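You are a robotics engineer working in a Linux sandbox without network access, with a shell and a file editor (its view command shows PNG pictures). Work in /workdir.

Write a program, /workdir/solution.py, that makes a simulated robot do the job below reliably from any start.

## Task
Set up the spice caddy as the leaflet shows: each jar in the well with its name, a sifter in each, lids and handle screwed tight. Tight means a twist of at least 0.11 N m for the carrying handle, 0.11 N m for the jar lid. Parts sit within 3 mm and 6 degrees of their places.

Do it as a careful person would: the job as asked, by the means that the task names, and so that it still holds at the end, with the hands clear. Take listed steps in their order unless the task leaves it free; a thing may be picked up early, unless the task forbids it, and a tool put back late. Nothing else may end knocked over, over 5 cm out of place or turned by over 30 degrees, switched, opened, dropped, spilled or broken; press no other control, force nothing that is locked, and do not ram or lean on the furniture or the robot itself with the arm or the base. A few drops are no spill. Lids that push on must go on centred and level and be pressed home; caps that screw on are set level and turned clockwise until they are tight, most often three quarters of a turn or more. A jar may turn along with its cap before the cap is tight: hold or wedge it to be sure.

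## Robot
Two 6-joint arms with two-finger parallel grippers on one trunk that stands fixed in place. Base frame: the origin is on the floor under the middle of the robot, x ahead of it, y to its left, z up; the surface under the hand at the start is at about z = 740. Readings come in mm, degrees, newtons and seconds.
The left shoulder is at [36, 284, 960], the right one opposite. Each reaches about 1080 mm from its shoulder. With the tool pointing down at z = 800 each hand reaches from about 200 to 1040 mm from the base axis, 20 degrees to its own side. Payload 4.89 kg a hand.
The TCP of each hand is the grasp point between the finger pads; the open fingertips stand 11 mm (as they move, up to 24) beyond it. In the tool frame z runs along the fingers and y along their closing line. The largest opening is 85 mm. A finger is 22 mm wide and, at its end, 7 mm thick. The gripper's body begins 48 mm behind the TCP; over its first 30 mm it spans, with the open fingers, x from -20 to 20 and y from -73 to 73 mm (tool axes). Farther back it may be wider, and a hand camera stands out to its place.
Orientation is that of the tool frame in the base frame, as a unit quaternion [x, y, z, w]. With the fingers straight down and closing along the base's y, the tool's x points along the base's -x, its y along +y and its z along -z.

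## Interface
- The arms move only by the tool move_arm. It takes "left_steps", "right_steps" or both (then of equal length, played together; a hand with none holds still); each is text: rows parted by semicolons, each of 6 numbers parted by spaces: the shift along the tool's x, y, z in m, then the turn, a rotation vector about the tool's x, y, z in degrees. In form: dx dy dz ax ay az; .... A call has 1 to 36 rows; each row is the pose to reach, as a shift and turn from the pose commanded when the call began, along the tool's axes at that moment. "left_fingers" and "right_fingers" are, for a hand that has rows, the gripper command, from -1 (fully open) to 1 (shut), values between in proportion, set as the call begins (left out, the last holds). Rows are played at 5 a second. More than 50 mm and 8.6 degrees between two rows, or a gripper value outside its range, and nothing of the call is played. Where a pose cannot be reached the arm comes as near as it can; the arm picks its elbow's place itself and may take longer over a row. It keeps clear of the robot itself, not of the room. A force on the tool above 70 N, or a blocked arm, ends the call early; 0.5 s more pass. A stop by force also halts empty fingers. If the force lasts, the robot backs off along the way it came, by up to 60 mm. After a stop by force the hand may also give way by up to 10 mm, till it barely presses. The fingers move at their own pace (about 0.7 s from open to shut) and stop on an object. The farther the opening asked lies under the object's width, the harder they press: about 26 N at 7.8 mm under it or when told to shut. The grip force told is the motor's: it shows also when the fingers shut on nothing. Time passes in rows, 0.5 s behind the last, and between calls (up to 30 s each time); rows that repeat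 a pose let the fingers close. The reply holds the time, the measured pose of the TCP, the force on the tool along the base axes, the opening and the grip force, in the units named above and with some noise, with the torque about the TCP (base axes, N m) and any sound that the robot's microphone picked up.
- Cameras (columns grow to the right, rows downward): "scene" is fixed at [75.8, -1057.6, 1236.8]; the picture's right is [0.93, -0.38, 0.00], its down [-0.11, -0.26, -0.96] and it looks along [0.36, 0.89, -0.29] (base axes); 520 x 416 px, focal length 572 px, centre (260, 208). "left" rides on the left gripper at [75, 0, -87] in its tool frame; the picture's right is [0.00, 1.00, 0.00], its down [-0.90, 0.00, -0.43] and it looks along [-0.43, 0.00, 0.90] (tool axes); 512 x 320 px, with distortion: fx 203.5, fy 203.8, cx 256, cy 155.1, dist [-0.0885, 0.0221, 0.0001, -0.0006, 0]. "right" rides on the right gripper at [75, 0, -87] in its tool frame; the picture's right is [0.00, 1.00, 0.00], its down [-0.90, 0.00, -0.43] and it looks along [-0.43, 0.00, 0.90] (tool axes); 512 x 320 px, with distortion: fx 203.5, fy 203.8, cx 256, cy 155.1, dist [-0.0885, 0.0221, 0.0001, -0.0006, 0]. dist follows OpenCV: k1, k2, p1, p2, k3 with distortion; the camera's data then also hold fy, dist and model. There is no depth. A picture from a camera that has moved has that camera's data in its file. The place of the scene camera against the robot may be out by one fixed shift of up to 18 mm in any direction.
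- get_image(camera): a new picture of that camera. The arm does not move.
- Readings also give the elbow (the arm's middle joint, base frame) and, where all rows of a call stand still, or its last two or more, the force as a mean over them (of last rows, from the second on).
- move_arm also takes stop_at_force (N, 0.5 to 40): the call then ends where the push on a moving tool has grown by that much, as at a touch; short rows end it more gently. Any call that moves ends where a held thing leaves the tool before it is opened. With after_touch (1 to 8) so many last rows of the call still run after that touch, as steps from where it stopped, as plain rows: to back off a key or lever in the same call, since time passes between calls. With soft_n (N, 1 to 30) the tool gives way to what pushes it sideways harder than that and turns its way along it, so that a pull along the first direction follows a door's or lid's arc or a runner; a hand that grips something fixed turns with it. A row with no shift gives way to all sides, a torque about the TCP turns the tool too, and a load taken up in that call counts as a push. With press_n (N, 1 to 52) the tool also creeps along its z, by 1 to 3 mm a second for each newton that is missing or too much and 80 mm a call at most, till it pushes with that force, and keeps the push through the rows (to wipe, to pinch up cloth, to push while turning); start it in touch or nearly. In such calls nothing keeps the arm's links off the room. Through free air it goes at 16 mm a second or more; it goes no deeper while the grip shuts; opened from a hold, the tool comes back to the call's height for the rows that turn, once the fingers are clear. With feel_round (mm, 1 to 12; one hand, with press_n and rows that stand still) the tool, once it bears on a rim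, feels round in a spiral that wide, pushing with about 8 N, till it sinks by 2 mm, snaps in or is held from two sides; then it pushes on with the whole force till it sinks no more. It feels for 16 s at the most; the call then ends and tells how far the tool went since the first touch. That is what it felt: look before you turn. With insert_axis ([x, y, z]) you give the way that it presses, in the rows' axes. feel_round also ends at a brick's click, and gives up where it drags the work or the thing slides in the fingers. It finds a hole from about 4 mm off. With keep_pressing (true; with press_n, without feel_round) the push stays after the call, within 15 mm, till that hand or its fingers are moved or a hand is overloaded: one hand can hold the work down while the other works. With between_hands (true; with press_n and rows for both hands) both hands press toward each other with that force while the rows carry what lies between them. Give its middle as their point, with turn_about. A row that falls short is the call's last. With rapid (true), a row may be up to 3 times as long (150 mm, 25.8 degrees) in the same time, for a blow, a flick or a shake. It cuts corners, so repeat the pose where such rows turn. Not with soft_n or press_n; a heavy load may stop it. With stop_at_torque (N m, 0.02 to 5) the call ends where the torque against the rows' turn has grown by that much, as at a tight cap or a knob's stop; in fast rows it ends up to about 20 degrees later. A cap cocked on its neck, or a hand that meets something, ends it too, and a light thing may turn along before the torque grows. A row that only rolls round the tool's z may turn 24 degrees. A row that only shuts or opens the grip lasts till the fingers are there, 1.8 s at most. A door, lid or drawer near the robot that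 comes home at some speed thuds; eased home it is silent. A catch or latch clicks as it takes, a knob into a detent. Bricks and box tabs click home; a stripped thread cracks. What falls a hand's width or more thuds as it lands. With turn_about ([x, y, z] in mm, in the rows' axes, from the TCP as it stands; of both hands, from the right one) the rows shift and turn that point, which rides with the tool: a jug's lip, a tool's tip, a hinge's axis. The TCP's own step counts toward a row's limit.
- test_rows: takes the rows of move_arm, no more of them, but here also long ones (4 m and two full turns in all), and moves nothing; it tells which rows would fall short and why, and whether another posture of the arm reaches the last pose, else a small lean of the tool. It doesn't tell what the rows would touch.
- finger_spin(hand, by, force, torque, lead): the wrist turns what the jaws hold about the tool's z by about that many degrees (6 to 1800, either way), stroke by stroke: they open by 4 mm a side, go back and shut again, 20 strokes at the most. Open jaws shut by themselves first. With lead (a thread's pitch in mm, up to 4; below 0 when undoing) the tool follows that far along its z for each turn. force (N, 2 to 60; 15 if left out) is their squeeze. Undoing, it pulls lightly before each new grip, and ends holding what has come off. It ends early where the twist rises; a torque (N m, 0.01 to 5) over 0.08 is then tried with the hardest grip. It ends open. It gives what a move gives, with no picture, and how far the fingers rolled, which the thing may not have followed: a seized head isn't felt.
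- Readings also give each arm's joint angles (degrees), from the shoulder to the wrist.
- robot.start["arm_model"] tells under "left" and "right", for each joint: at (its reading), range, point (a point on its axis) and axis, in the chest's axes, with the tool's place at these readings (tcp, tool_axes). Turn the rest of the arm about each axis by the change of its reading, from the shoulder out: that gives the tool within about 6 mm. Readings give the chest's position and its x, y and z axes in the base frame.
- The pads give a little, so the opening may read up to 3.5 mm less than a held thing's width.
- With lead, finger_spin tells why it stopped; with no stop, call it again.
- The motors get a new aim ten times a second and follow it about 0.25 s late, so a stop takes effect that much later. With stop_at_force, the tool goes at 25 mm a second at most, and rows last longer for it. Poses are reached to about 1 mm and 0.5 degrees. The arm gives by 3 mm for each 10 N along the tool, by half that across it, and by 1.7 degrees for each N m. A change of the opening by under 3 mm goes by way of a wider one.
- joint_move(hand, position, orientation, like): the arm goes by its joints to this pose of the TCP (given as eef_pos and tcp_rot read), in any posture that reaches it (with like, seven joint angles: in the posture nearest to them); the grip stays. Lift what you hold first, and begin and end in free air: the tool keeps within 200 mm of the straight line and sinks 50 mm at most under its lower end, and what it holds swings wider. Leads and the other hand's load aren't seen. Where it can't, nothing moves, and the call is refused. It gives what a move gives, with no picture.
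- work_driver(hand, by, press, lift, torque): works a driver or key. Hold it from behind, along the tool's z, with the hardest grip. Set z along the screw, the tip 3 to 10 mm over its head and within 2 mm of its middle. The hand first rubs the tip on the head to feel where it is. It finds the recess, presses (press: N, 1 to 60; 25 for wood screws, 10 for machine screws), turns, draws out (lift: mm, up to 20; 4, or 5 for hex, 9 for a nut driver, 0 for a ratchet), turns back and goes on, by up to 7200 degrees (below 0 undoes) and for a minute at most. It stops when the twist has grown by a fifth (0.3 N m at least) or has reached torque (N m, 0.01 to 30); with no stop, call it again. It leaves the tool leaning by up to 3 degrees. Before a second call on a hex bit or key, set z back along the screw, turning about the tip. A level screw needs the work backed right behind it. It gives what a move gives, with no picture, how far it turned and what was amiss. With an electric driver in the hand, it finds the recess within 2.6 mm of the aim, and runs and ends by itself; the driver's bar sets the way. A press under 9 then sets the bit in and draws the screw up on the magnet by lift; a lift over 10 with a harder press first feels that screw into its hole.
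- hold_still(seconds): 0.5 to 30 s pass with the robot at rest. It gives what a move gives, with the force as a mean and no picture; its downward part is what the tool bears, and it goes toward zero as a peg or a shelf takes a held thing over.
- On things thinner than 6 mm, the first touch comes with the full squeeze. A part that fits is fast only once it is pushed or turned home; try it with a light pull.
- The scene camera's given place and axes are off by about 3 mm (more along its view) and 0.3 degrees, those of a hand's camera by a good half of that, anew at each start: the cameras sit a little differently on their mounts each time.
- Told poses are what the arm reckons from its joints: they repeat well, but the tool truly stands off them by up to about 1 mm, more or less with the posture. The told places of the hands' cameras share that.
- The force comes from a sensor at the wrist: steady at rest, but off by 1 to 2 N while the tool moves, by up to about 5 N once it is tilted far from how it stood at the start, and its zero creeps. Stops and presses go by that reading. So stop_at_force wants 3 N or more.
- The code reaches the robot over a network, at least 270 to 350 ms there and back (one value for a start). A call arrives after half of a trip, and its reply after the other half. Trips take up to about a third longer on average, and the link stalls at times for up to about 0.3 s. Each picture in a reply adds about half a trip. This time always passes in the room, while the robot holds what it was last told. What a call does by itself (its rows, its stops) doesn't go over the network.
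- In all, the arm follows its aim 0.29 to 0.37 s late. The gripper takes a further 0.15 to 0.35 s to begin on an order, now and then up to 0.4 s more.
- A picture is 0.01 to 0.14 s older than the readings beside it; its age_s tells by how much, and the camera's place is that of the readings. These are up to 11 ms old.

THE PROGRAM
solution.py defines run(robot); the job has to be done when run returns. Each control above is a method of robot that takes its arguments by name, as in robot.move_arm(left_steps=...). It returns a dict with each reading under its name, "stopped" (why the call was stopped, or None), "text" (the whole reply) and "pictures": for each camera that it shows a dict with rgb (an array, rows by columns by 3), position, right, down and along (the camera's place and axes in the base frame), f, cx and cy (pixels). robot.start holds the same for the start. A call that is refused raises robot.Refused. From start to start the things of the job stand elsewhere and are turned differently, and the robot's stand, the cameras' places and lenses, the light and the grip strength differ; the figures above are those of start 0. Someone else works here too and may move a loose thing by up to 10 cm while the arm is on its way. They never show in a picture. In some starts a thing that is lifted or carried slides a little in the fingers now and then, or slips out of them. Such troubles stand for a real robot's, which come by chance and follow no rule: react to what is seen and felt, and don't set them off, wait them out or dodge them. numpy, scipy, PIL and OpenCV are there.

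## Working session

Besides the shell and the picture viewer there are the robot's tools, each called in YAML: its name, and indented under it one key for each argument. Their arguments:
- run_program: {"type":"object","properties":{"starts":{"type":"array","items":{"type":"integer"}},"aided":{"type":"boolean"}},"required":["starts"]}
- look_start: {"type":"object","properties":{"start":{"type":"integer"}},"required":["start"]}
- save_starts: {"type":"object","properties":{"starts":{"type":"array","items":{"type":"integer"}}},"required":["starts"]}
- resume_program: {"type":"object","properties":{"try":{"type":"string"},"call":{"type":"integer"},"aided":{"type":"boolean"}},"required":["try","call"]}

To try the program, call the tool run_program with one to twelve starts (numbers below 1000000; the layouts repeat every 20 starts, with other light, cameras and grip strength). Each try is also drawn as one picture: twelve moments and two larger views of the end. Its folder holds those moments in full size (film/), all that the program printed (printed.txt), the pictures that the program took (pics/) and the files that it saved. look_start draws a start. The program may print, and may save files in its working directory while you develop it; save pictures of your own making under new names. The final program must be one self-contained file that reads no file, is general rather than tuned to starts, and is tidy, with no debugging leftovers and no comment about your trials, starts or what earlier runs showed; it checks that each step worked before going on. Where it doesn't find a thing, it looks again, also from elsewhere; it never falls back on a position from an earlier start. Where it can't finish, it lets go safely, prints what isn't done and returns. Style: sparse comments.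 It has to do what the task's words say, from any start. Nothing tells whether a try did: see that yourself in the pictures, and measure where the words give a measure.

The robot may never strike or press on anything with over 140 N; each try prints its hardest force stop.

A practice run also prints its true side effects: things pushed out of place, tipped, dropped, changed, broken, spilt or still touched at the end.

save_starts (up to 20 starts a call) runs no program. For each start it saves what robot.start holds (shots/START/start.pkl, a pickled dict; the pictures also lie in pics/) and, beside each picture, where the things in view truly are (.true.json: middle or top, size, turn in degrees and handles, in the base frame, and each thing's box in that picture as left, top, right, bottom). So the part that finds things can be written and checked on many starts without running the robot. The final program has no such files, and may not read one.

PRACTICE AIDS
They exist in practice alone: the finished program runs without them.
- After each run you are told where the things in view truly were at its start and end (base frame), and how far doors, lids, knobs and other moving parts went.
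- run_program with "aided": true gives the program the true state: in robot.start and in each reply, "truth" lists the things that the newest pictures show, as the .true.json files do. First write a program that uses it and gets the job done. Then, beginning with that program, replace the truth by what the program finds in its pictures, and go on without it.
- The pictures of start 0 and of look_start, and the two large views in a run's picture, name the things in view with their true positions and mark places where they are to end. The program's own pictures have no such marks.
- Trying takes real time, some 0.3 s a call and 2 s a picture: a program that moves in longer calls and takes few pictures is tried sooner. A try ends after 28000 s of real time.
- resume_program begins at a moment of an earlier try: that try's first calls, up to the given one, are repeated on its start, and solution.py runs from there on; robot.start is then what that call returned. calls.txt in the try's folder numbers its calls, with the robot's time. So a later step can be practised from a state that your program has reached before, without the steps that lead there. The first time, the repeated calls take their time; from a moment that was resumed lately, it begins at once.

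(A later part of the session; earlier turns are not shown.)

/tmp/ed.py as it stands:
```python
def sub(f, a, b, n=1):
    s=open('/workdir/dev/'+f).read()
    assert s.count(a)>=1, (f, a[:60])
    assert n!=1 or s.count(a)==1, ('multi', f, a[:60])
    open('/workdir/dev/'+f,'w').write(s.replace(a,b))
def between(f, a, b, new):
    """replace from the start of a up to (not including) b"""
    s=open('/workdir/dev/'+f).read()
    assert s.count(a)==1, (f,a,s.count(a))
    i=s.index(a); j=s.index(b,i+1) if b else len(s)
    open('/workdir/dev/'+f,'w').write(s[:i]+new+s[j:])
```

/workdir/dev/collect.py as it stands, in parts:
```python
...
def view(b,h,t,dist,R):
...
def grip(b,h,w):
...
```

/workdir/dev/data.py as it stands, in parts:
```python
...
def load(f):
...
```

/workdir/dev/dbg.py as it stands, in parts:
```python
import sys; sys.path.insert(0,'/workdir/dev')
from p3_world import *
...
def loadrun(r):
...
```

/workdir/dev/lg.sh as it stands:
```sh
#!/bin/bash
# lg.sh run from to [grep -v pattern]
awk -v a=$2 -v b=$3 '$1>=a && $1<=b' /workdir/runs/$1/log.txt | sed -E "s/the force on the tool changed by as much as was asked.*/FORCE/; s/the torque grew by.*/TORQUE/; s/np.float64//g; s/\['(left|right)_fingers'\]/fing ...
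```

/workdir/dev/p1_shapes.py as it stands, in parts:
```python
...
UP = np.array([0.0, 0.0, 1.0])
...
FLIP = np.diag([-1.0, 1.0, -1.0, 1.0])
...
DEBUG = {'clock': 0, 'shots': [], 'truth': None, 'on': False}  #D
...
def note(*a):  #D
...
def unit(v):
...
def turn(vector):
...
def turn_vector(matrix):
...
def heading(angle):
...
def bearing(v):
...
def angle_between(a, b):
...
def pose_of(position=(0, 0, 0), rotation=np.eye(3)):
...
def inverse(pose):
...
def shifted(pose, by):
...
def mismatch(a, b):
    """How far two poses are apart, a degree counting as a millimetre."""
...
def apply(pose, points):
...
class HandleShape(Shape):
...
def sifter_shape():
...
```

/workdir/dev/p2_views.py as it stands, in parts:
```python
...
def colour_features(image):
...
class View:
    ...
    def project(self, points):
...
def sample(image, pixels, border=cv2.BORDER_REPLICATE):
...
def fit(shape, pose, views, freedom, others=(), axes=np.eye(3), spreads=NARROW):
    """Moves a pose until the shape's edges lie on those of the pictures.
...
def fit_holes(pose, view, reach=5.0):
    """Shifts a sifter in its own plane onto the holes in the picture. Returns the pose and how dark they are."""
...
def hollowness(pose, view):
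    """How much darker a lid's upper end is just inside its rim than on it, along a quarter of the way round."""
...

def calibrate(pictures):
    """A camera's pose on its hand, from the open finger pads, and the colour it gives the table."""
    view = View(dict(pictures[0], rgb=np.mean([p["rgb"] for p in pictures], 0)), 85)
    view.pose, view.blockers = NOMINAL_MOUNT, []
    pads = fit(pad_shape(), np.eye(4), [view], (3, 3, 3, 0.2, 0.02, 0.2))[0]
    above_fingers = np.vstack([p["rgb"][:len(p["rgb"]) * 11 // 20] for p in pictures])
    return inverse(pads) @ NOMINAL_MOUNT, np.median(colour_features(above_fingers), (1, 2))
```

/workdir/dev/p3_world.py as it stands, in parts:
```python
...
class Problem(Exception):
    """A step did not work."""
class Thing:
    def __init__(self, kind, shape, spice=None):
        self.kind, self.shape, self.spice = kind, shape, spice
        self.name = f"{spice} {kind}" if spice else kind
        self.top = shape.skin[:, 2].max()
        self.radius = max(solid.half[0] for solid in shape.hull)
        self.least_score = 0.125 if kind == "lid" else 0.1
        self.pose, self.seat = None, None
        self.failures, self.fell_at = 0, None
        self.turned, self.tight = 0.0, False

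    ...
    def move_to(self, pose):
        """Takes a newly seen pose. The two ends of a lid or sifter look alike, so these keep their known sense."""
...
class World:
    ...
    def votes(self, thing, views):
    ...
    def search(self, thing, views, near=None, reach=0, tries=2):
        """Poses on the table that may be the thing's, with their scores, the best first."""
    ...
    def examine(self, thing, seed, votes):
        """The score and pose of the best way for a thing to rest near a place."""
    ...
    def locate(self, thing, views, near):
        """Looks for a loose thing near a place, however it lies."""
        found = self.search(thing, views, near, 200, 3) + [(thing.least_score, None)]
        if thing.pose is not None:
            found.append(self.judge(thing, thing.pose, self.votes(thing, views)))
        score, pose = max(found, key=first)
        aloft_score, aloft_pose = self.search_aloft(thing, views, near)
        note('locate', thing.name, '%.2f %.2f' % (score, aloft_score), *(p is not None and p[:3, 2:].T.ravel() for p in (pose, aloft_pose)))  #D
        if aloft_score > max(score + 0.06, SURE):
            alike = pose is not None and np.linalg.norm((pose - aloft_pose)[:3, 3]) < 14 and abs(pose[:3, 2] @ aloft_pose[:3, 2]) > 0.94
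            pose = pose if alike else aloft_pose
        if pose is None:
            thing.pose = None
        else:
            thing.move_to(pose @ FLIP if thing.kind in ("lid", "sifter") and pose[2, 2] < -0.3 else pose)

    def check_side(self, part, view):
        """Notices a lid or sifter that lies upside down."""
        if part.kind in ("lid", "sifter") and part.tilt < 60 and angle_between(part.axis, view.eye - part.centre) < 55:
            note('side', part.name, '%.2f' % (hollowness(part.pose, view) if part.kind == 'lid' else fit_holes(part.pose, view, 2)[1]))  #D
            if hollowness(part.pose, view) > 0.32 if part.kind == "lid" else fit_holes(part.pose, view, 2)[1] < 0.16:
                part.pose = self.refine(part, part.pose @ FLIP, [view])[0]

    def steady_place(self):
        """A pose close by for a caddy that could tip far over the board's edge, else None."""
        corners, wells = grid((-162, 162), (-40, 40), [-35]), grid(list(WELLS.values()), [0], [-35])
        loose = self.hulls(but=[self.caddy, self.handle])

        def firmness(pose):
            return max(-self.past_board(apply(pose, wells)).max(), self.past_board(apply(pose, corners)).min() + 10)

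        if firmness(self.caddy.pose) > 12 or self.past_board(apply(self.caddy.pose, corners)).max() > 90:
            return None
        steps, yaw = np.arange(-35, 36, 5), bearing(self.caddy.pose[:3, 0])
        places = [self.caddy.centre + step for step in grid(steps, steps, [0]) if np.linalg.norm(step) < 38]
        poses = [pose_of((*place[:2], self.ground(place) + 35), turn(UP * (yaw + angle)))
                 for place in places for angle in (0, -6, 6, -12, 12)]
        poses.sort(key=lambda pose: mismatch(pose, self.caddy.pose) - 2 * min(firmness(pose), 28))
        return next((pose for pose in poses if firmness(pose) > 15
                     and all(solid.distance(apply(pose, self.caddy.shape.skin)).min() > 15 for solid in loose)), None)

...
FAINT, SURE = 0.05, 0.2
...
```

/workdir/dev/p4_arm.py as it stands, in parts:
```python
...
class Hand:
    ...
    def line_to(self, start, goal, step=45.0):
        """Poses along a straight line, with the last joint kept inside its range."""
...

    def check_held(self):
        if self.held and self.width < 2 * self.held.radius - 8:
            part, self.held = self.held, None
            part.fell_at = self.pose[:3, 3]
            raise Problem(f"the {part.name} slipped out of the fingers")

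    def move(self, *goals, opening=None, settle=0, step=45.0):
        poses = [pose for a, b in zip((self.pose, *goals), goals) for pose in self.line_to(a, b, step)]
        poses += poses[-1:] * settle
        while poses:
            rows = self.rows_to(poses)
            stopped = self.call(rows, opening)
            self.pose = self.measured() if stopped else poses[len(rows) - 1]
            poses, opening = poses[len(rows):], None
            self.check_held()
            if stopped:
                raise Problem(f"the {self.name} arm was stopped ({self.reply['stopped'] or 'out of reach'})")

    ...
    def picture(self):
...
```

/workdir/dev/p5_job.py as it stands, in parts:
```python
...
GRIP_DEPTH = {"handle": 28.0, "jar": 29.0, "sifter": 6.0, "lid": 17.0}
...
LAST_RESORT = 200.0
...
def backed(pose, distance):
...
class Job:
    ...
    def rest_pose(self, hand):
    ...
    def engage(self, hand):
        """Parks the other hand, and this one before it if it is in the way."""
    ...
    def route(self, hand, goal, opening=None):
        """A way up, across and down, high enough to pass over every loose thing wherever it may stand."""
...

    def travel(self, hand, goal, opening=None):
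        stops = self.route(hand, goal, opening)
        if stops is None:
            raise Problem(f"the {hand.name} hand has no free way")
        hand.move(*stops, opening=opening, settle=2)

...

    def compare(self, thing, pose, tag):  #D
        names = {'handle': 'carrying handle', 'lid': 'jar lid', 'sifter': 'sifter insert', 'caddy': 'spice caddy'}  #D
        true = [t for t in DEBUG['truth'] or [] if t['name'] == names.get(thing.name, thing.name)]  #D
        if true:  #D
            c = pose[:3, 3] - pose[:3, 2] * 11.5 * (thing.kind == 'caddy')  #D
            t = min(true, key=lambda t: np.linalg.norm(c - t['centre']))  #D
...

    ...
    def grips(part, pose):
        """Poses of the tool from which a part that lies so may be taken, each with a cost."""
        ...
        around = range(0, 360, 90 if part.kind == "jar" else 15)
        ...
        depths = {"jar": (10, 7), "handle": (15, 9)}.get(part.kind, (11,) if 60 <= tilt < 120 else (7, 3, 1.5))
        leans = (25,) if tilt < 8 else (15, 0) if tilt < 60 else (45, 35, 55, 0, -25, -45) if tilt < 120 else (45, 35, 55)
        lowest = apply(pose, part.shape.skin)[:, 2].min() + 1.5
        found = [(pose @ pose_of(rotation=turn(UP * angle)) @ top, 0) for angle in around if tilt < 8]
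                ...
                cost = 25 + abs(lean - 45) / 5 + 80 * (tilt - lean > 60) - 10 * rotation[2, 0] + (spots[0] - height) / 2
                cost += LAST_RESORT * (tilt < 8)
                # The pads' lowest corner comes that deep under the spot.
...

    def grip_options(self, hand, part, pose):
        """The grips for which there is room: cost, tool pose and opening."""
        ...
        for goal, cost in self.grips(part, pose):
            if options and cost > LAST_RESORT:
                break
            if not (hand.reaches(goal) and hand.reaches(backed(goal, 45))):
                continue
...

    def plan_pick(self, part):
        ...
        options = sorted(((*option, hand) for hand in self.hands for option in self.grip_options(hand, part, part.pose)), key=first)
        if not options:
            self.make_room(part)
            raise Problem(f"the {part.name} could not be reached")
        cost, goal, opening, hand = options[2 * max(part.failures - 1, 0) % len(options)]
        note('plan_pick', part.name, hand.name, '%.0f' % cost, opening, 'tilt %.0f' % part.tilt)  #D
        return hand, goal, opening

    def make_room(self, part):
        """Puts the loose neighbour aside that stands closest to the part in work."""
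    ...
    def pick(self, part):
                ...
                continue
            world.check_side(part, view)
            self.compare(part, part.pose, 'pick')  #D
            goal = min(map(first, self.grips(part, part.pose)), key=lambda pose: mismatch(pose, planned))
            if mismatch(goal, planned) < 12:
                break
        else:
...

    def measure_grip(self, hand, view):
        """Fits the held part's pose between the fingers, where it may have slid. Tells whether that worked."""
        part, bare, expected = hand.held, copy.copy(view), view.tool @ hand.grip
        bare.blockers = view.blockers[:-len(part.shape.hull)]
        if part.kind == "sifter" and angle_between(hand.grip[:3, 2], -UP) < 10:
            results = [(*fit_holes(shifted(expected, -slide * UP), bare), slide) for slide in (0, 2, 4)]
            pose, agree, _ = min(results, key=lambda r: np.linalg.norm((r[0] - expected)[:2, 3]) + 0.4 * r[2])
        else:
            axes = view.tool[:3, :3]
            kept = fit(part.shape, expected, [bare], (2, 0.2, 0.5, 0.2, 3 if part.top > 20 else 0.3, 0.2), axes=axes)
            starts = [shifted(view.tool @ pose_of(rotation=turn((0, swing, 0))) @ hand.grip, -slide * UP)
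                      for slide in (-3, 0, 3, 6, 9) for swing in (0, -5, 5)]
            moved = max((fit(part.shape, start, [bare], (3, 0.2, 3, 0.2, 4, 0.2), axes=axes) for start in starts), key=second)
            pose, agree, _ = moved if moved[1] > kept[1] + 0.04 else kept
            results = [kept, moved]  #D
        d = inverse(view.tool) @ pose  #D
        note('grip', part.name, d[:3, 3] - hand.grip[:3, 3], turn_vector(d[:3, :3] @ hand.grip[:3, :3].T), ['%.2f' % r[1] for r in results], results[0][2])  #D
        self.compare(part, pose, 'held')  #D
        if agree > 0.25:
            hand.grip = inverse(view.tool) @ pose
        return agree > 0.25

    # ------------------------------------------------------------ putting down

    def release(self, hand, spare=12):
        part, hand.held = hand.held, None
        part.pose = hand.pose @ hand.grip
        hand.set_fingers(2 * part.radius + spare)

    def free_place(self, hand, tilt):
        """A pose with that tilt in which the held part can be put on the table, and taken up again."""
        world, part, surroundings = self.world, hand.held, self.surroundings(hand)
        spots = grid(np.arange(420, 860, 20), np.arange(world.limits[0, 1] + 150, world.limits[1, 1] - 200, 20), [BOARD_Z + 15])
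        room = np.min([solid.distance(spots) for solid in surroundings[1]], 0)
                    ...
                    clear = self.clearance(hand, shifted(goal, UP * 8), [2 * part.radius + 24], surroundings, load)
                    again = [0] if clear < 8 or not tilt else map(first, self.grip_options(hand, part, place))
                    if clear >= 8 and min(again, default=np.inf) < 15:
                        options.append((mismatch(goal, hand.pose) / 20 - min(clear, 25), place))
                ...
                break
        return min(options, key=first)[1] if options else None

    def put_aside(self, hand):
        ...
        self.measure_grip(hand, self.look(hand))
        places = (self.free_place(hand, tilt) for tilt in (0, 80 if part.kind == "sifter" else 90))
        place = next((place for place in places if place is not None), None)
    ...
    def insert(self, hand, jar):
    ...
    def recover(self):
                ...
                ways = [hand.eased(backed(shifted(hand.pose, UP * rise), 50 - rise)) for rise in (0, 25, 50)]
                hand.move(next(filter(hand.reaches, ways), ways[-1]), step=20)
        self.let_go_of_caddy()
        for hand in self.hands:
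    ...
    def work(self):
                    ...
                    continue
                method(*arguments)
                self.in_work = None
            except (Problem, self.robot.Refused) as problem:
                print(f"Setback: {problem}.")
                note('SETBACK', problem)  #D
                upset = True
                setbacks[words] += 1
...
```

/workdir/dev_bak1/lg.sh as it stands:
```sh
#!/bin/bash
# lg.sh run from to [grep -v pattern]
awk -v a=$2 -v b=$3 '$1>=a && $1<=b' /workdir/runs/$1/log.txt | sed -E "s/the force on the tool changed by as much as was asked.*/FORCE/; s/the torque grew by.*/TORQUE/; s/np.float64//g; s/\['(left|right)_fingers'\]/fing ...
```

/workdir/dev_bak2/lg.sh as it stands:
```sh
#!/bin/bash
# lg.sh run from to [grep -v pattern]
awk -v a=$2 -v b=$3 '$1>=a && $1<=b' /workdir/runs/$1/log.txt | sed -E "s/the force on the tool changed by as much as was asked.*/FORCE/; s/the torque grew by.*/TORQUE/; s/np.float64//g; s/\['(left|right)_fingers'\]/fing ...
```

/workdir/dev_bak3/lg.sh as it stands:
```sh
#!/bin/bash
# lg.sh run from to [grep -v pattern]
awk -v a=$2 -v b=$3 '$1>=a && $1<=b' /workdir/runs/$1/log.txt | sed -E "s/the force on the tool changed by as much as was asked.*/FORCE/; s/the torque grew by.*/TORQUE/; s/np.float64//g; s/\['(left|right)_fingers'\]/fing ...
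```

run_program:
  starts: [0]
  aided: true

```text
start 0: the program ran to its end; ended at 14 s after 9 calls; force stops 0; side effects: none; picture: runs/021_start0/film.png
truly, at the start (base frame, mm): spice caddy middle [575.0, 75.0, 775.0], turned -90.0 degrees; paprika jar middle [703.0, -18.0, 802.0], turned -177.0 degrees; sifter insert middle [534.0, 460.0, 747.0], turned -118.0 degrees; chives jar middle [630.0, -195.0, 802.0], turned 62.0 degrees; sifter insert middle [625.0, 463.0, 747.0], turned 75.0 degrees; garlic jar middle [740.0, 50.0, 802.0], turned 24.0 degrees; sifter insert middle [468.0, 325.0, 747.0], turned 82.0 degrees; pepper jar middle [661.0, 265.0, 802.0], turned 59.0 degrees; sifter insert middle [714.0, 398.0, 759.0], turned -11.0 degrees; carrying handle middle [717.0, -117.0, 827.0], turned -3.0 degrees; jar lid middle [477.0, 3.0, 758.0], turned -168.0 degrees; jar lid middle [723.0, -210.0, 764.0], turned -110.0 degrees; jar lid middle [653.0, -300.0, 759.0], turned 31.0 degrees; jar lid middle [486.0, -67.0, 761.0], turned -16.0 degrees; short walnut board middle [635.0, 75.0, 752.0], turned -90.0 degrees; spice caddy leaflet middle [907.0, 126.0, 873.0], turned -88.0 degrees
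truly, at the end (base frame, mm): spice caddy middle [575.0, 75.0, 775.0], turned -90.0 degrees; paprika jar middle [703.0, -18.0, 802.0], turned -177.0 degrees; sifter insert middle [534.0, 460.0, 747.0], turned -118.0 degrees; chives jar middle [630.0, -195.0, 802.0], turned 62.0 degrees; sifter insert middle [625.0, 463.0, 747.0], turned 75.0 degrees; garlic jar middle [740.0, 50.0, 802.0], turned 24.0 degrees; sifter insert middle [468.0, 325.0, 747.0], turned 82.0 degrees; pepper jar middle [661.0, 265.0, 802.0], turned 59.0 degrees; sifter insert middle [714.0, 398.0, 759.0], turned -11.0 degrees; carrying handle middle [717.0, -117.0, 827.0], turned -3.0 degrees; jar lid middle [477.0, 3.0, 758.0], turned -168.0 degrees; jar lid middle [723.0, -210.0, 764.0], turned -110.0 degrees; jar lid middle [653.0, -300.0, 759.0], turned 31.0 degrees; jar lid middle [486.0, -67.0, 761.0], turned -16.0 degrees
entre': [723.0, -210.0, 764.0], 'size': [44.0, 44.0, 24.0], 'yaw': -110.0, 'tilt': 0, 'foot_top_z': [752.0, 776.0]}, {'name': 'jar lid', 'centre': [653.0, -300.0, 759.0], 'size': [44.0, 44.0, 24.0], 'yaw': 31.0, 'tilt': 21, 'foot_top_z': [737.0, 781.0]}, {'name': 'jar lid', 'centre': [486.0, -67.0, 761.0], 'size': [44.0, 44.0, 24.0], 'yaw': -16.0, 'tilt': 29, 'foot_top_z': [737.0, 784.0]}], 'pictures': {}}
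{'stopped': None, 'text': 'every row is in reach', 'every row is in reach': '', 'truth': [{'name': 'spice caddy', 'centre': [575.0, 75.0, 775.0], 'size': [324.0, 80.0, 47.0], 'yaw': -90.0, 'tilt': 0, 'foot_top_z': [752.0, 799.0]}, {'name': 'paprika jar', 'centre': [703.0, -18.0, 802.0], 'size': [44.0, 44.0, 100.0], 'yaw': -177.0, 'tilt': 0, 'foot_top_z': [752.0, 852.0]}, {'name': 'sifter insert', 'centre': [534.0, 460.0, 747.0], 'size': [35.0, 35.0, 14.0], 'yaw': -118.0, 'tilt': 0, 'foot_top_z': [740.0, 754.0]}, {'name': 'chives jar', 'centre': [630.0, -195.0, 802.0], 'size': [44.0, 44.0, 100.0], 'yaw': 62.0, 'tilt': 0, 'foot_top_z': [752.0, 852.0]}, {'name': 'sifter insert', 'centre': [625.0, 463.0, 747.0], 'size': [35.0, 35.0, 14.0], 'yaw': 75.0, 'tilt': 0, 'foot_top_z': [740.0, 754.0]}, {'name': 'garlic jar', 'centre': [740.0, 50.0, 802.0], 'size': [44.0, 44.0, 100.0], 'yaw': 24.0, 'tilt': 0, 'foot_top_z': [752.0, 852.0]}, {'name': 'sifter insert', 'centre': [468.0, 325.0, 747.0], 'size': [35.0, 35.0, 14.0], 'yaw': 82.0, 'tilt': 0, 'foot_top_z': [740.0, 754.0]}, {'name': 'pepper jar', 'centre': [661.0, 265.0, 802.0], 'size': [44.0, 44.0, 100.0], 'yaw': 59.0, 'tilt': 0, 'foot_top_z': [752.0, 852.0]}, {'name': 'sifter insert', 'centre': [714.0, 398.0, 759.0], 'size': [35.0, 35.0, 14.0], 'yaw': -11.0, 'tilt': 0, 'foot_top_z': [752.0, 766.0]}, {'name': 'carrying handle', 'centre': [717.0, -117.0, 827.0], 'size': [32.0, 32.0, 150.0], 'yaw': -3.0, 'tilt': 0, 'foot_top_z': [752.0, 902.0]}, {'name': 'jar lid', 'centre': [477.0, 3.0, 758.0], 'size': [44.0, 44.0, 24.0], 'yaw': -168.0, 'tilt': 19, 'foot_top_z': [739.0, 778.0]}, {'name': 'jar lid', 'centre': [723.0, -210.0, 764.0], 'size': [44.0, 44.0, 24.0], 'yaw': -110.0, 'tilt': 0, 'foot_top_z': [752.0, 776.0]}, {'name': 'jar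 lid', 'centre': [653.0, -300.0, 759.0], 'size': [44.0, 44.0, 24.0], 'yaw': 31.0, 'tilt': 21, 'foot_top_z': [737.0, 781.0]}, {'name': 'jar lid', 'centre': [486.0, -67.0, 761.0], 'size': [44.0, 44.0, 24.0], 'yaw': -16.0, 'tilt': 29, 'foot_top_z': [737.0, 784.0]}], 'pictures': {}}
13.9 11.7
```

```bash
cd /workdir; sed -E "s/, 'truth.*//" runs/021_start0/printed.txt | cut -c1-330; echo; dev/lg.sh 020_start5 250 610 " pic |seated|fing|force|TRUE hover|track_caddy" 170 | head -50; dev/lg.sh 020_start10 600 735 " pic |seated|TRUE hover|track_caddy|force" 150 | grep -B7 SETBACK; dev/lg.sh 020_start10 890 910 " pic |seated|TRUE hover|track_caddy|force" 150 | grep -B8 SETBACK;dev/lg.sh 020_start19 630 800 " pic |seated|TRUE hover|track_caddy|force" 150 | grep -B8 SETBACK; tail -5 runs/020_start19/log.txt | cut -c1-150
```

```text
{'stopped': None, 'text': 'every row is in reach', 'every row is in reach': ''
{'stopped': None, 'text': 'right hand would fall short: row 11, 12, 13, 14, 15, 16 (row 11: joint 3 at its end (1 is at the shoulder); short by 34.0 mm and 0.0 degrees; no clear posture reaches the last pose from here)', 'right hand would fall short': 'row 11, 12, 13, 14, 15, 16 (row 11: joint 3 at its end (1 is at the shoulder)
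{'stopped': None, 'text': 'right hand would fall short: row 15 (row 15: the arm would meet the other arm; short by 16.0 mm and 1.0 degrees; no clear posture reaches the last pose from here; it does with the tool turned by [-4.0, 14.0, -5.0] degrees about the base axes)', 'right hand would fall short': 'row 15 (row 15: the arm wo
{'stopped': None, 'text': 'right hand would fall short: row 13, 14, 15, 16, 17, 18, 19, 20 (row 13: joint 6 at its end (1 is at the shoulder); short by 6.0 mm and 137.0 degrees; another posture of the arm reaches the last pose)', 'right hand would fall short': 'row 13, 14, 15, 16, 17, 18, 19, 20 (row 13: joint 6 at its end (1 is
{'stopped': None, 'text': 'every row is in reach', 'every row is in reach': ''
13.9 11.7

 254 locate garlic jar 0.12 0.16 [0.7 -0.8 -0.0 780.5 231.1 762.6] [0.6 -0.8 0.0 777.6 231.5 774.1]
 254 TRUE inspect garlic jar [777.0, 230.0, 774.0] err [3.5 1.1 -11.4] tilt 91.5/90 yaw -177.6/-29
 254 STEP put the garlic jar in its well
 254 plan_pick garlic jar left 72 70.0 tilt 91
 267 track garlic jar [-3.2 -2.9 0.9] 0.09
 267 search garlic jar [-3.2 -2.9 0.9] 0.09
 278 locate garlic jar 0.10 0.15 False [0.6 -0.8 0.0 776.5 230.8 775.1]
 278 SETBACK the garlic jar is not where it was
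 278 STEP put the garlic jar in its well
 278 STEP put the garlic jar in its well
 305 find_caddy [574.3 76.6 786.9] 0.64 4208
 305 found [('caddy', [574, 77, 787], 0), ('pepper jar', [555, -172, 802], 0), ('chives jar', [394, -228, 762], 90), ('paprika jar', [740, -97, 802], 0), ('sifter', [567,
 345 find_caddy [574.5 76.5 787.0] 0.61 3869
 345 found [('caddy', [574, 76, 787], 0), ('pepper jar', [556, -172, 802], 0), ('chives jar', [393, -228, 762], 90), ('paprika jar', [739, -97, 802], 0), ('sifter', [567,
 370 locate garlic jar 0.10 0.05 False [0.5 0.1 -0.8 718.0 238.5 841.4]
 394 locate garlic jar 0.10 0.04 False [0.6 0.6 -0.5 684.0 121.4 920.6]
 412 locate garlic jar 0.10 0.00 False False
 420 locate garlic jar 0.10 0.00 False False
 429 locate garlic jar 0.10 0.00 False False
 442 locate garlic jar 0.10 0.06 False [0.7 -0.1 -0.7 718.3 228.3 852.7]
 458 locate garlic jar 0.10 0.03 False [0.6 -0.6 -0.6 636.6 186.7 938.0]
 474 locate garlic jar 0.10 0.03 False [1.0 -0.1 -0.2 637.0 182.8 925.5]
 492 locate garlic jar 0.10 0.01 False [-0.2 -1.0 0.2 726.5 329.4 934.2]
 510 locate garlic jar 0.10 0.15 False [0.7 -0.8 -0.1 773.1 230.4 779.7]
 531 locate garlic jar 0.10 0.00 False False
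 541 locate garlic jar 0.10 0.01 False [-0.3 0.2 -0.9 560.2 99.7 845.9]
 559 locate garlic jar 0.10 -0.00 False [0.3 0.3 0.9 751.7 -93.3 843.8]
 559 SETBACK the garlic jar was not found
 559 STEP put the garlic jar in its well
 559 STEP put the garlic jar in its well
 582 find_caddy [574.5 76.6 787.2] 0.65 4225
 582 found [('caddy', [574, 77, 787], 0), ('pepper jar', [556, -172, 802], 0), ('garlic jar', [777, 231, 773], 91), ('chives jar', [394, -228, 762], 90), ('paprika jar', 
 582 plan_pick garlic jar left 64 70.0 tilt 91
 605 track garlic jar [-0.7 -0.0 0.1] 0.08
 605 TRUE pick garlic jar [777.0, 230.0, 774.0] err [-1.0 1.4 -0.9] tilt 97.5/90 yaw 132.2/-29
 606 plan_pick sifter left -62 61.0 tilt 0
 614 left fing [766.4 231.5 839.1] F [-0.4 -0.1 -1.1] Tz 0.010 w 61.2 0.0 
 614 track sifter [-0.2 0.1 0.0] 0.41
 614 side sifter 0.62
 614 TRUE pick sifter [765.0, 232.0, 759.0] err [1.3 -1.0 0.0] tilt 0.0/0 yaw 0.0/-148
 620 left fing [765.5 231.7 782.8] F [0.0 0.0 -1.1] Tz 0.020 w 0.0 32.2 
 622 left fing [765.5 231.8 782.8] F [-0.1 0.2 -0.8] Tz 0.010 w 61.7 0.1 
 622 SETBACK the sifter was not gripped squarely
--
 721 track sifter [0.6 -0.7 -0.0] 0.13
 721 side sifter 0.18
 721 TRUE pick sifter [525.0, 146.0, 747.0] err [2.6 -1.6 4.1] tilt 18.0/0 yaw -1.9/177
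 726 left fing [519.2 145.4 773.6] F [-0.1 -0.7 -1.2] Tz -0.010 w 34.8 43.7 
 728 plan_place sifter clear 19.2
 731 grip sifter [-0.0 0.0 2.0] [0.0 0.0 0.0] ['0.21', '0.24', '0.27'] 0
 731 TRUE held sifter [626.0, 101.0, 911.0] err [3.6 -0.8 1.7] tilt 0.3/18 yaw -0.6/179
 731 SETBACK the sifter does not sit well in the fingers
 896 right fing [650.5 -448.0 832.1] F [0.0 1.2 0.9] Tz 0.000 w 70.8 0.1 
 896 track lid [1.0 -0.6 0.0] 0.21
 896 side lid 0.03
 896 TRUE pick lid [652.0, -399.0, 759.0] err [0.2 -0.3 3.6] tilt 36.0/22 yaw -5.6/-153
 902 right fing [651.9 -408.7 776.0] F [-0.3 0.4 -0.2] Tz -0.020 w 43.9 43.3 
 904 plan_place lid clear 15.0
 909 grip lid [-1.3 -0.0 1.2] [-0.0 -12.9 -0.0] ['0.53', '0.87'] 47
 909 TRUE held lid [626.0, -151.0, 956.0] err [0.3 -0.8 0.3] tilt 13.2/13 yaw 29.4/-26
 909 SETBACK the lid does not sit well in the fingers
 641 right fing [596.4 -439.1 838.0] F [0.9 -0.1 -0.5] Tz 0.060 w 70.0 0.0 
 641 track lid [0.2 -0.4 0.0] 0.23
 641 side lid 0.05
 641 TRUE pick lid [598.0, -416.0, 752.0] err [-0.9 3.0 5.9] tilt 18.0/0 yaw -4.7/1
 647 right fing [597.7 -418.8 774.1] F [1.1 -0.5 -1.0] Tz 0.070 w 44.0 24.1 
 649 plan_place lid clear 13.4
 655 grip lid [-4.9 -0.1 5.2] [0.0 -17.3 0.0] ['0.28', '0.85'] 45
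 655 TRUE held lid [496.0, -1.0, 948.0] err [0.1 0.1 -0.0] tilt 21.0/22 yaw -16.5/80
 655 SETBACK the lid does not sit well in the fingers
 1189 pic 120 right
 1189 track_caddy [-0.3  0.2 -0.0] [ 0.1 -0.0  0.1] 0.58 784
 1189   TRUE screwed caddy [543.0, -33.0, 772.0] err [-1.4  0.7  1.4] tilt 3.6/4 yaw 142.4/142
 1189 seated lid [-1.3  1.0 -1.4] [-0.0 -0.0 -0.0] 0.78
 1189   TRUE seated lid [636.0, -109.0, 864.0] err [-0.3  0.2 -0.4] tilt 3.6/4 yaw 82.4/-80
```

```bash
cd /workdir; dev/lg.sh 020_start16 385 396 "seated|fing|force" 170 | tail -6; dev/lg.sh 020_start7 720 728 "seated|fing|force" 170 | tail -5;  dev/lg.sh 020_start10 615 640 "seated|pic" 170 | grep -E "force|inspect|locate"; grep -h -A1 "grip sifter" runs/01[5-9]*/log.txt runs/020*/log.txt | grep -v '^--' | paste - - | sed -E "s/.*grip sifter \[([^]]*)\] \[[^]]*\] \[([^]]*)\].*tilt ([0-9.]+)\/([0-9]+).*/\2 \3 \4/; s/[',]//g" | awk 'NF==5{d=$4-$5; if(d<0)d=-d; printf "%s/%s/%s%s\n",$1,$2,$3,(d>3?"(T"int(d)")":"")}' | sort -n | head -40 | tr '\n' ' '; grep -B3 -E "side lid 0.3[47]" runs/020*/log.txt | grep pic;  grep -A1 -E "side lid 0.3[47]" runs/020*/log.txt | cut -c1-150
```

```text
 394 pic 47 left
 394 track sifter [2.2 0.5 0.0] -0.02
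 394 search sifter [79.6 -10.5 0.0] 0.28
 394 side sifter 0.00
 394 TRUE pick sifter [639.0, 114.0, 759.0] err [2.8 -1.8 0.0] tilt 180.0/0 yaw 180.0/12
 394 plan_pick sifter left 52 61.0 tilt 180
 727 pic 86 right
 727 track lid [0.1 -0.2 -0.0] 0.33
 727 side lid 0.34
 727 TRUE pick lid [601.0, -175.0, 764.0] err [0.1 -0.2 -0.0] tilt 180.0/0 yaw -180.0/159
 727 plan_pick lid right 34 70.0 tilt 180
 618 left force [765.6 231.8 782.8] F [-0.3 0.4 -0.9] Tz 0.010 w 61.2 0.1 
 631 locate sifter 0.59 0.61 [-0.0 0.0 1.0 741.6 148.5 759.0] [-0.2 0.1 1.0 742.5 147.5 759.2]
 631 TRUE inspect sifter [741.0, 149.0, 759.0] err [0.6 -0.5 -0.0] tilt 0.0/0 yaw 0.0/-143
0.09/0.21/0.20 0.14/0.03/0.02 0.16/0.03/0.02 0.19/0.42/0.37(T11) 0.21/0.24/0.27(T17) 0.22/0.24/0.28(T12) 0.24/0.30/0.33(T17) 0.25/0.10/0.10 0.25/0.22/0.08 0.26/0.28/0.32 0.27/0.31/0.12 0.37/0.44/0.55(T11) 0.41/0.57/0.68(T11) 0.66/0.70/0.73(T18) 0.71/0.63/0.42(T18) 0.74/0.79/0.85 0.78/0.84/0.88 0.82/0.87/0.92 0.83/0.84/0.84 0.83/0.90/0.97 0.86/0.92/0.97 0.87/0.97/1.00 0.88/0.94/1.00 0.88/0.98/1.02 0.89/0.88/1.04(T6) 0.89/0.90/0.94 0.89/0.94/0.94 0.90/0.91/1.00 0.90/0.95/0.97 0.90/0.97/1.02 0.91/1.04/1.08 0.92/0.94/1.01 0.92/0.96/1.03 0.92/0.97/1.01 0.93/0.95/0.98 0.93/0.95/0.99 0.93/0.96/1.02 0.93/0.98/0.99 0.94/1.00/1.02 0.94/1.07/1.10(T8) runs/020_start7/log.txt-  727 pic 86 right
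runs/020_start7/log.txt- 1156 pic 121 right
runs/020_start7/log.txt:  727 side lid 0.34
runs/020_start7/log.txt-  727   TRUE pick lid [601.0, -175.0, 764.0] err [ 0.1 -0.2 -0.0] tilt 180.0/0 yaw -180.0/159
--
runs/020_start7/log.txt: 1156 side lid 0.37
runs/020_start7/log.txt- 1156   TRUE pick lid [737.0, -79.0, 764.0] err [ 1.2  0.2 -6.6] tilt 158.4/180 yaw -71.9/142
```

```bash
cd /workdir; cat > /tmp/sx.py <<'EOF'
import sys,re; sys.path.insert(0,"/workdir/dev")
from dbg import *
S=sifter_shape();pre=[];held=[]
for f in sorted(glob.glob('/workdir/runs/020*/log.txt')+glob.glob('/workdir/runs/019*/log.txt')):
    r=f.split('/')[-2];L=open(f).read().split('\n');V=loadrun(r);pic=0
    for i,l in enumerate(L):
        if ' pic ' in l: pic=int(l.split()[2])
        if 'TRUE pick sifter' in l and 'side' in L[i-1]:
            c,e=[np.array(x.replace(',',' ').split(),float) for x in re.findall(r'\[([^\]]*)\]',l)];a,b=map(float,re.search(r'tilt ([\d.]+)/(\d+)',l).groups())
            if a in(0,180) : pre.append((b,r[3:],pic,*(round(float(fit_holes(pose_of(c+e),V[pic],k)[1]),2) for k in(2,3,4))))
        if 'TRUE held sifter' in l:
            v=V[pic];g=v.p['grip']
            if angle_between(g[:3,2],-UP)>5: continue
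            b=float(re.search(r'tilt ([\d.]+)/(\d+)',l).group(2));ax=v.tool[:3,:3];e=v.tool@g
            kept=fit(S,e,[v],(2,.2,.5,.2,.3,.2),axes=ax)
            mv=max((fit(S,shifted(v.tool@g,-s*UP)@inverse(pose_of(rotation=g[:3,:3]))@pose_of(rotation=turn((0,w,0))@g[:3,:3]),[v],(3,.2,3,.2,4,.2),axes=ax) for s in(-3,0,3,6) for w in(0,-8,8,-16,16)),key=second)
            d=inverse(v.tool)@mv[0]
            held.append((round(abs(angle_between(e[:3,2],UP)-b)),r[3:],pic,'k%.2f m%.2f sw%.0f'%(kept[1],mv[1],turn_vector(d[:3,:3]@g[:3,:3].T)[1]),'h%.2f'%fit_holes(e,v)[1]))
print(sorted(p for p in pre if p[0]>90));print(sorted((p for p in pre if p[0]<90),key=lambda p:p[3])[:5])
for h in sorted(held,reverse=True):
    if h[0]>2 or abs(float(h[3].split('sw')[1]))>4: print(*h)
print(len(held))
EOF
python3 /tmp/sx.py
```

```text
Traceback (most recent call last):
  File "/tmp/sx.py", line 12, in <module>
    v=V[pic];g=v.p['grip']
      ~^^^^^
IndexError: list index out of range
```

```bash
cd /workdir; ls -la runs/020*/shots.pkl | awk '{print $5,$9}' | head -3; for r in runs/020*; do echo -n "$(grep -c ' pic ' $r/log.txt)/$(python3 -c "import pickle;print(len(pickle.load(open('$r/shots.pkl','rb'))))" 2>&1 | tail -1) "; done; sed -i 's/^        if .TRUE pick sifter/        if pic>=len(V): print("short",r,pic,len(V));break\n&/' /tmp/sx.py; python3 /tmp/sx.py
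```

```text
69203782 runs/020_start10/shots.pkl
9391927 runs/020_start13/shots.pkl
51411198 runs/020_start14/shots.pkl
140/140 19/19 104/104 66/65 103/103 86/86 25/25 121/121 103/103 195/195 153/153 108/108 short 020_start15 65 65
[(180.0, '_start15', 58, 0.01, 0.01, 0.01), (180.0, '_start16', 60, -0.0, 0.0, 0.01)]
[(0.0, '_start16', 47, 0.0, 0.0, 0.0), (0.0, '_start16', 64, 0.33, 0.33, 0.33), (0.0, '_start16', 51, 0.35, 0.35, 0.35), (0.0, '_start7', 55, 0.37, 0.37, 0.37), (0.0, '_start16', 65, 0.4, 0.4, 0.4)]
18 _start10 86 k0.12 m0.25 sw18 h0.24
18 _start10 85 k0.12 m0.24 sw16 h0.21
7 _start17 54 k0.13 m0.20 sw-15 h0.89
3 _start7 79 k0.24 m0.28 sw4 h0.97
2 _start8 40 k0.25 m0.29 sw-17 h1.07
2 _start5 138 k0.28 m0.39 sw-18 h0.88
2 _start14 52 k0.27 m0.37 sw-17 h1.31
2 _start10 76 k0.30 m0.43 sw-18 h1.34
1 _start8 76 k0.16 m0.20 sw-17 h1.10
1 _start8 62 k0.25 m0.28 sw5 h1.17
1 _start8 52 k0.18 m0.27 sw-16 h1.20
1 _start8 37 k0.11 m0.22 sw-16 h1.12
1 _start7 71 k0.15 m0.24 sw-7 h0.90
1 _start5 148 k0.19 m0.24 sw-17 h0.83
1 _start2 44 k0.28 m0.35 sw-16 h1.10
1 _start17 45 k0.24 m0.34 sw-17 h1.09
1 _start16 74 k0.12 m0.17 sw8 h0.95
1 _start16 70 k0.14 m0.20 sw-9 h0.87
1 _start14 60 k0.23 m0.28 sw5 h1.37
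1 _start14 48 k0.29 m0.34 sw-7 h1.30
0 _start8 65 k0.22 m0.25 sw-17 h1.29
0 _start7 67 k0.16 m0.24 sw-16 h0.78
0 _start5 155 k0.15 m0.20 sw-17 h0.90
0 _start2 59 k0.19 m0.27 sw7 h1.17
0 _start2 40 k0.18 m0.28 sw-16 h1.07
0 _start2 36 k0.18 m0.27 sw20 h1.08
0 _start19 67 k0.19 m0.23 sw-17 h0.92
0 _start19 47 k0.17 m0.22 sw-16 h0.92
0 _start17 51 k0.15 m0.27 sw-15 h1.13
0 _start16 66 k0.17 m0.24 sw7 h0.74
0 _start16 53 k0.16 m0.25 sw6 h0.89
0 _start16 36 k0.13 m0.23 sw-8 h0.88
0 _start15 51 k0.29 m0.37 sw-17 h1.48
0 _start15 44 k0.29 m0.35 sw-8 h1.49
0 _start14 44 k0.31 m0.39 sw-17 h1.37
0 _start14 42 k0.27 m0.33 sw-17 h1.38
0 _start14 40 k0.25 m0.33 sw-17 h1.39
0 _start14 36 k0.28 m0.38 sw-17 h1.35
0 _start12 53 k0.29 m0.35 sw-15 h1.40
0 _start10 91 k0.25 m0.29 sw-16 h1.16
0 _start10 82 k0.25 m0.31 sw-17 h1.16
0 _start1 37 k0.33 m0.35 sw-18 h1.20
0 _start1 34 k0.30 m0.40 sw-17 h1.21
59
```

```bash
cd /workdir; cat > /tmp/sx.py <<'EOF'
import sys,re; sys.path.insert(0,"/workdir/dev")
from dbg import *
for r,ps in (('020_start10',(85,86,91,82)),('020_start17',(54,)),('020_start16',(66,)),('020_start7',(67,))):
    V=loadrun(r)
    for p in ps:
        v=V[p];g=v.p['grip']
        print(r,p,[(w,round(float(fit_holes(v.tool@pose_of(g[:3,3],turn((0,w,0))@g[:3,:3]),v)[1]),2)) for w in range(-24,25,6)])
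EOF
python3 /tmp/sx.py
```

```text
020_start10 85 [(-24, 0.16), (-18, 0.11), (-12, 0.13), (-6, 0.09), (0, 0.21), (6, 0.23), (12, 0.46), (18, 0.63), (24, 0.56)]
020_start10 86 [(-24, 0.19), (-18, 0.14), (-12, 0.08), (-6, 0.16), (0, 0.24), (6, 0.26), (12, 0.48), (18, 0.66), (24, 0.55)]
020_start10 91 [(-24, 0.6), (-18, 0.69), (-12, 0.78), (-6, 0.96), (0, 1.16), (6, 1.33), (12, 0.88), (18, 0.66), (24, 0.4)]
020_start10 82 [(-24, 0.42), (-18, 0.46), (-12, 0.77), (-6, 0.92), (0, 1.16), (6, 1.3), (12, 1.16), (18, 0.84), (24, 0.41)]
020_start17 54 [(-24, 0.24), (-18, 0.29), (-12, 0.25), (-6, 0.55), (0, 0.89), (6, 1.16), (12, 1.16), (18, 0.84), (24, 0.35)]
020_start16 66 [(-24, 0.26), (-18, 0.31), (-12, 0.39), (-6, 0.59), (0, 0.74), (6, 0.82), (12, 0.74), (18, 0.72), (24, 0.29)]
020_start7 67 [(-24, 0.18), (-18, 0.42), (-12, 0.48), (-6, 0.55), (0, 0.78), (6, 0.88), (12, 0.75), (18, 0.49), (24, 0.36)]
```

```bash
cd /workdir/dev; cat > /tmp/e5.py <<'EOF'
import sys; sys.path.insert(0,"/workdir/dev")
from ed import *
W='p3_world.py';J='p5_job.py';A='p4_arm.py';V='p2_views.py'
sub(V,'def calibrate(pictures):','''def fit_collar(pose, view):
    """Swings a held handle about its knob onto the steel collar in the picture. Returns the pose and the contrast."""
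    coolness = np.clip(view.wood[0] - colour_features(view.image)[0], -0.15, 0.4).astype(np.float32)
    front, knob = bearing(apply(inverse(pose), view.eye)), apply(pose, UP * 60)

    def arcs(radius, z, start, end):
        return [UP * z + radius * heading(front + side * angle) for angle in range(start, end, 15) for side in (-1, 1)]

    collar = arcs(8.5, -61, 7, 115)
    around = arcs(12.5, -69, 22, 100) + arcs(12.5, -57, 97, 145) + arcs(3, -57, 7, 90)
    poses = [pose_of(knob, turn(view.tool[:3, 1] * angle)) @ shifted(pose, -knob) for angle in np.arange(-20, 20, 0.1)]
    on, off = (sample(coolness, view.project(np.array([apply(each, points) for each in poses]))).mean(1)
               for points in (collar, around))
    return poses[(on - off).argmax()], (on - off).max()


def calibrate(pictures):''')
between(J,'    def measure_grip(self','    # ------------------------------------------------------------ putting down','''    def measure_grip(self, hand, view):
        """Fits the held part's pose between the fingers, where it may have slid. Tells whether that worked."""
        part, bare, expected, axes = hand.held, copy.copy(view), view.tool @ hand.grip, view.tool[:3, :3]
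        bare.blockers = view.blockers[:-len(part.shape.hull)]
        from_above = angle_between(hand.grip[:3, 2], -UP) < 22
        if part.kind == "sifter" and from_above:
            found = [(*fit_holes(shifted(expected, -slide * UP), bare), slide) for slide in (0, 2, 4)]
            pose, darkness, _ = min(found, key=lambda each: np.linalg.norm((each[0] - expected)[:2, 3]) + 0.4 * each[2])
            if darkness < 0.6:
                starts = [pose_of(expected[:3, 3], turn(axes[:, 1] * swing) @ expected[:3, :3]) for swing in range(-24, 25, 6)]
                pose, darkness = max((fit_holes(start, bare, 8) for start in starts), key=second)
            seen = darkness > 0.35
            results = [darkness]  #D
        else:
            kept = fit(part.shape, expected, [bare], (2, 0.2, 0.5, 0.2, 3 if part.top > 20 else 0.3, 0.2), axes=axes)
            starts = [shifted(view.tool @ pose_of(rotation=turn((0, swing, 0))) @ hand.grip, -slide * UP)
                      for slide in (-3, 0, 3, 6, 9) for swing in ((0,) if part.kind == "handle" else (0, -5, 5))]
            moved = max((fit(part.shape, start, [bare], (3, 0.2, 3, 0.2, 4, 0.2), axes=axes) for start in starts), key=second)
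            pose, agree, _ = moved if moved[1] > kept[1] + 0.04 else kept
            seen = agree > 0.25
            results = [kept[1], moved[1]]  #D
            if part.kind == "handle" and from_above:
                pose, contrast = fit_collar(pose, bare)
                seen = seen and contrast > 0.1
                results.append(contrast)  #D
        d = inverse(view.tool) @ pose  #D
        note('grip', part.name, d[:3, 3] - hand.grip[:3, 3], turn_vector(d[:3, :3] @ hand.grip[:3, :3].T), ['%.2f' % r for r in results])  #D
        self.compare(part, pose, 'held')  #D
        if seen:
            hand.grip = inverse(view.tool) @ pose
        return seen

''')
sub(A,'''    def check_held(self):''','''    def path(self, goals, step=45.0):
        return [pose for a, b in zip((self.pose, *goals), goals) for pose in self.line_to(a, b, step)]

    def can_follow(self, *goals):
        """Asks the robot whether the arm gets along a way."""
        poses, rows = self.path(goals), [np.zeros(6)]
        for index in np.unique(np.linspace(0, len(poses) - 1, 30).astype(int)):
            step = inverse(self.pose) @ poses[index]
            turns = [turn_vector(step) - full * unit(turn_vector(step)) for full in (0, 360)]
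            rows.append(np.r_[step[:3, 3], min(turns, key=lambda vector: np.linalg.norm(vector - rows[-1][3:]))])
        text = self.robot.test_rows(**{f"{self.name}_steps": self.text(rows[1:])})["text"]
        if "fall short" in text: note('  TEST', goals[-1][:3, 3], goals[-1][:3, 2], text[:150])  #D
        return "fall short" not in text

    def check_held(self):''')
sub(A,'''        poses = [pose for a, b in zip((self.pose, *goals), goals) for pose in self.line_to(a, b, step)]
        poses += ''','''        poses = self.path(goals, step)
        poses += ''')
sub(J,'''    def travel(self, hand''','''    def can_get_to(self, hand, approach, goal, opening=None):
        stops = self.route(hand, approach, opening)
        return stops is not None and hand.can_follow(*stops, backed(goal, -4))

    def travel(self, hand''')
between(J,'''        if not options:
            self.make_room(part)''','    def make_room','''        skipped = 2 * max(part.failures - 1, 0) % max(len(options), 1)
        for cost, goal, opening, hand in (options[skipped:] + options[:skipped])[:40]:
            self.engage(hand)
            if self.can_get_to(hand, backed(goal, 50 + GRIP_DEPTH[part.kind]), goal, opening):
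                note('plan_pick', part.name, hand.name, '%.0f' % cost, opening, 'tilt %.0f' % part.tilt)  #D
                return hand, goal, opening
        self.make_room(part)
        raise Problem(f"the {part.name} could not be reached")

''')
sub(J,"for cost, goal, opening, hand in (options[skipped:]","for _, goal, opening, hand in (options[skipped:]")
sub(J,"'%.0f' % cost, opening, 'tilt","'%.0f' % _, opening, 'tilt")
sub(J,'''            world.check_side(part, view)
''','')
sub(J,'''            if mismatch(goal, planned) < 12:
                break''','''            if mismatch(goal, planned) < 12 and not world.proves_upside_down(part, view):
                break''')
between(W,'    def check_side','    def steady_place','''    def proves_upside_down(self, part, view):
        """Corrects the pose of a lid or sifter that was taken to be upright and is not."""
        if part.kind not in ("lid", "sifter") or part.tilt > 60 or angle_between(part.axis, view.eye - part.centre) > 55:
            return False
        note('side', part.name, '%.2f' % (hollowness(part.pose, view) if part.kind == 'lid' else fit_holes(part.pose, view, 3)[1]))  #D
        flipped = hollowness(part.pose, view) > 0.38 if part.kind == "lid" else fit_holes(part.pose, view, 3)[1] < 0.12
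        if flipped:
            part.pose = part.pose @ FLIP
            part.move_to(self.examine(part, part.centre, self.votes(part, [view]))[1])
        return flipped

''')
sub(W,'0.125 if kind == "lid" else 0.1','{"lid": 0.125, "jar": 0.07}.get(kind, 0.1)')
sub(W,'if aloft_score > max(score + 0.06, SURE):','if aloft_score > score + 0.06:')
sub(J,'''        leans = (25,) if tilt < 8 else (15, 0) if tilt < 60 else (45, 35, 55, 0, -25, -45) if tilt < 120 else (45, 35, 55)
''','''        leans = (25,) if tilt < 8 else (15, 0) if tilt < 60 else (45, 35, 55, 0, -25, -45) if tilt <= 172 else (45, 35, 55, 0)
''')
sub(J,'cost += LAST_RESORT * (tilt < 8)','cost += LAST_RESORT * (tilt < 8) + 70 * (tilt - lean > 150)')
sub(J,'''            if options and cost > LAST_RESORT:
                break
            if not (''','''            if options and cost > LAST_RESORT or not (''')
sub(J,'''        return min(options, key=first)[1] if options else None
''','''        goals = ((place, place @ inverse(hand.grip)) for _, place in sorted(options, key=first))
        return next((place for place, goal in goals if self.can_get_to(hand, shifted(goal, UP * 35), goal)), None)
''')
sub(J,'for tilt in (0, 80 if part.kind == "sifter" else 90))','for tilt in {"sifter": (0, 80, 92, 180), "lid": (0, 90, 180)}.get(part.kind, (0, 90)))')
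sub(J,'''                    again = [0] if clear < 8 or not tilt else map(first, self.grip_options(hand, part, place))
''','''                    again = [0] if clear < 8 or tilt % 180 == 0 else map(first, self.grip_options(hand, part, place))
''')
sub(J,'''                hand.move(next(filter(hand.reaches, ways), ways[-1]), step=20)
''','''                ways.append(shifted(hand.pose, 60 * unit((self.rest_pose(hand) - hand.pose)[:3, 3])))
                hand.move(next(filter(hand.can_follow, ways), ways[-1]), step=20)
''')
sub(J,'''                note('SETBACK', problem)  #D
''','''                self.dump(problem)  #D
''')
sub(J,'''                method(*arguments)
            except (Problem, self.robot.Refused) as problem:
                print(f"Setback: {problem}.")
''','''                method(*arguments)
            except (Problem, self.robot.Refused) as problem:
                print(f"Setback: {problem}.")
                self.dump(problem)  #D
''')
sub(J,'''    def compare(self, thing''','''    def dump(self, problem):  #D
        import pickle  #D
        note('SETBACK', problem); w = self.world  #D
        pickle.dump(dict(parts=[(p.pose, p.seat) for p in w.parts], caddy=w.caddy.pose, board=w.board.pose, limits=w.limits, solids=[[(s.pose, s.half) for s in g] for g in (w.walls, w.leaflet)], hands=[(h.pose, h.width, h.held and w.parts.index(h.held), h.grip) for h in self.hands]), open('state%d.pkl' % DEBUG['clock'], 'wb'))  #D
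    def compare(self, thing''')
EOF
python3 /tmp/e5.py; python3 build.py; cat > /tmp/h2.py <<'EOF'
import sys,re; sys.path.insert(0,"/workdir/dev")
from dbg import *
H=HandleShape();D=[]
for r,v,gl,ins,pos in pickle.load(open('/tmp/hx.pkl','rb')):
    g=v.p['grip'];e=v.tool@g
    kept=fit(H,e,[v],(2,.2,.5,.2,3,.2),axes=v.tool[:3,:3]);P,sc=fit_collar(kept[0],v)
    foot=lambda P:apply(inverse(v.tool)@P,-75*UP)[0]
    D.append((foot(P),foot(P)-foot(kept[0]),sc))
D=np.array(D);print(D.mean(0),D.std(0),D.min(0),D.max(0))
EOF
python3 /tmp/h2.py; cat /tmp/t.py | head -30; tail -12 /workdir/runs/020_start19/calls.txt | cut -c1-200
```

```text
1986 lines
[-0.59 -0.68  0.35] [0.83 0.35 0.06] [-2.25 -1.18  0.21] [1.14 0.47 0.44]
import sys; sys.path.insert(0,'/workdir/dev')
from dbg import *
from p5_job import *
import time
class R: start=pickle.load(open('/workdir/shots/0/start.pkl','rb'))
j=Job(R)
for h in j.hands: print(h.roll_of(h.pose),h.links(h.pose)[0][-4:],mismatch(h.posed(h.pose[:3,3],h.pose[:3,2],h.roll_of(h.pose)),h.pose),h.roll_of(pose_of(h.pose[:3,3],turn(UP*60)@DOWN)),h.reaches(j.rest_pose(h)))
def aside(h,g,p):
    G=j.squared(inverse(g)@p.pose);sw=angle_between(G[:3,2],-UP)
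    if sw<5: return ''
    keep=h.pose;h.pose=g;h.held,h.grip,p.pose=p,G,None;t=time.time()
    r='X'
    for tilt in (0,90):
        P=j.free_place(h,tilt)
        if P is not None: r='%d%s'%(tilt,P[:2,3].round().astype(int));break
    h.held=None;h.pose=keep
    return '(%s sw%d->%s %.0fs)'%(p.kind,sw,r,time.time()-t)
for n in [int(a) for a in sys.argv[1:]]:
    w=j.world=pickle.load(open(f'/tmp/w{n}.pkl','rb'));t0=time.time();o=[]
    for p in [w.handle]+w.jars+w.sifters+w.lids:
        if p.pose is None: continue
        try: h,g,op=j.plan_pick(p);o.append(h.name[0]+"%d"%(op-2*p.radius)+aside(h,g,p))
        except Problem as e: print(n,e,p.centre,p.axis)
        p.pose=None
    t1=time.time()
    w.handle.seat=j.seat_for(w.handle,None);w.set_caddy(w.caddy.pose)
    r=[j.plan_hold([w.handle])]
    for a,b,c in zip(w.jars,w.sifters,w.lids):
        for x in (a,b,c): x.seat=j.seat_for(x,a)
    w.set_caddy(w.caddy.pose)
563 1178.5 s move_arm
564 1179.7 s move_arm
565 1181.9 s move_arm
566 1183.2 s move_arm
567 1184.8 s move_arm
568 1187.3 s move_arm
569 1189.3 s move_arm
570 1189.7 s get_image
571 1193.9 s move_arm
572 1196.0 s move_arm
573 1197.4 s move_arm
574 1199.0 s move_arm
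```

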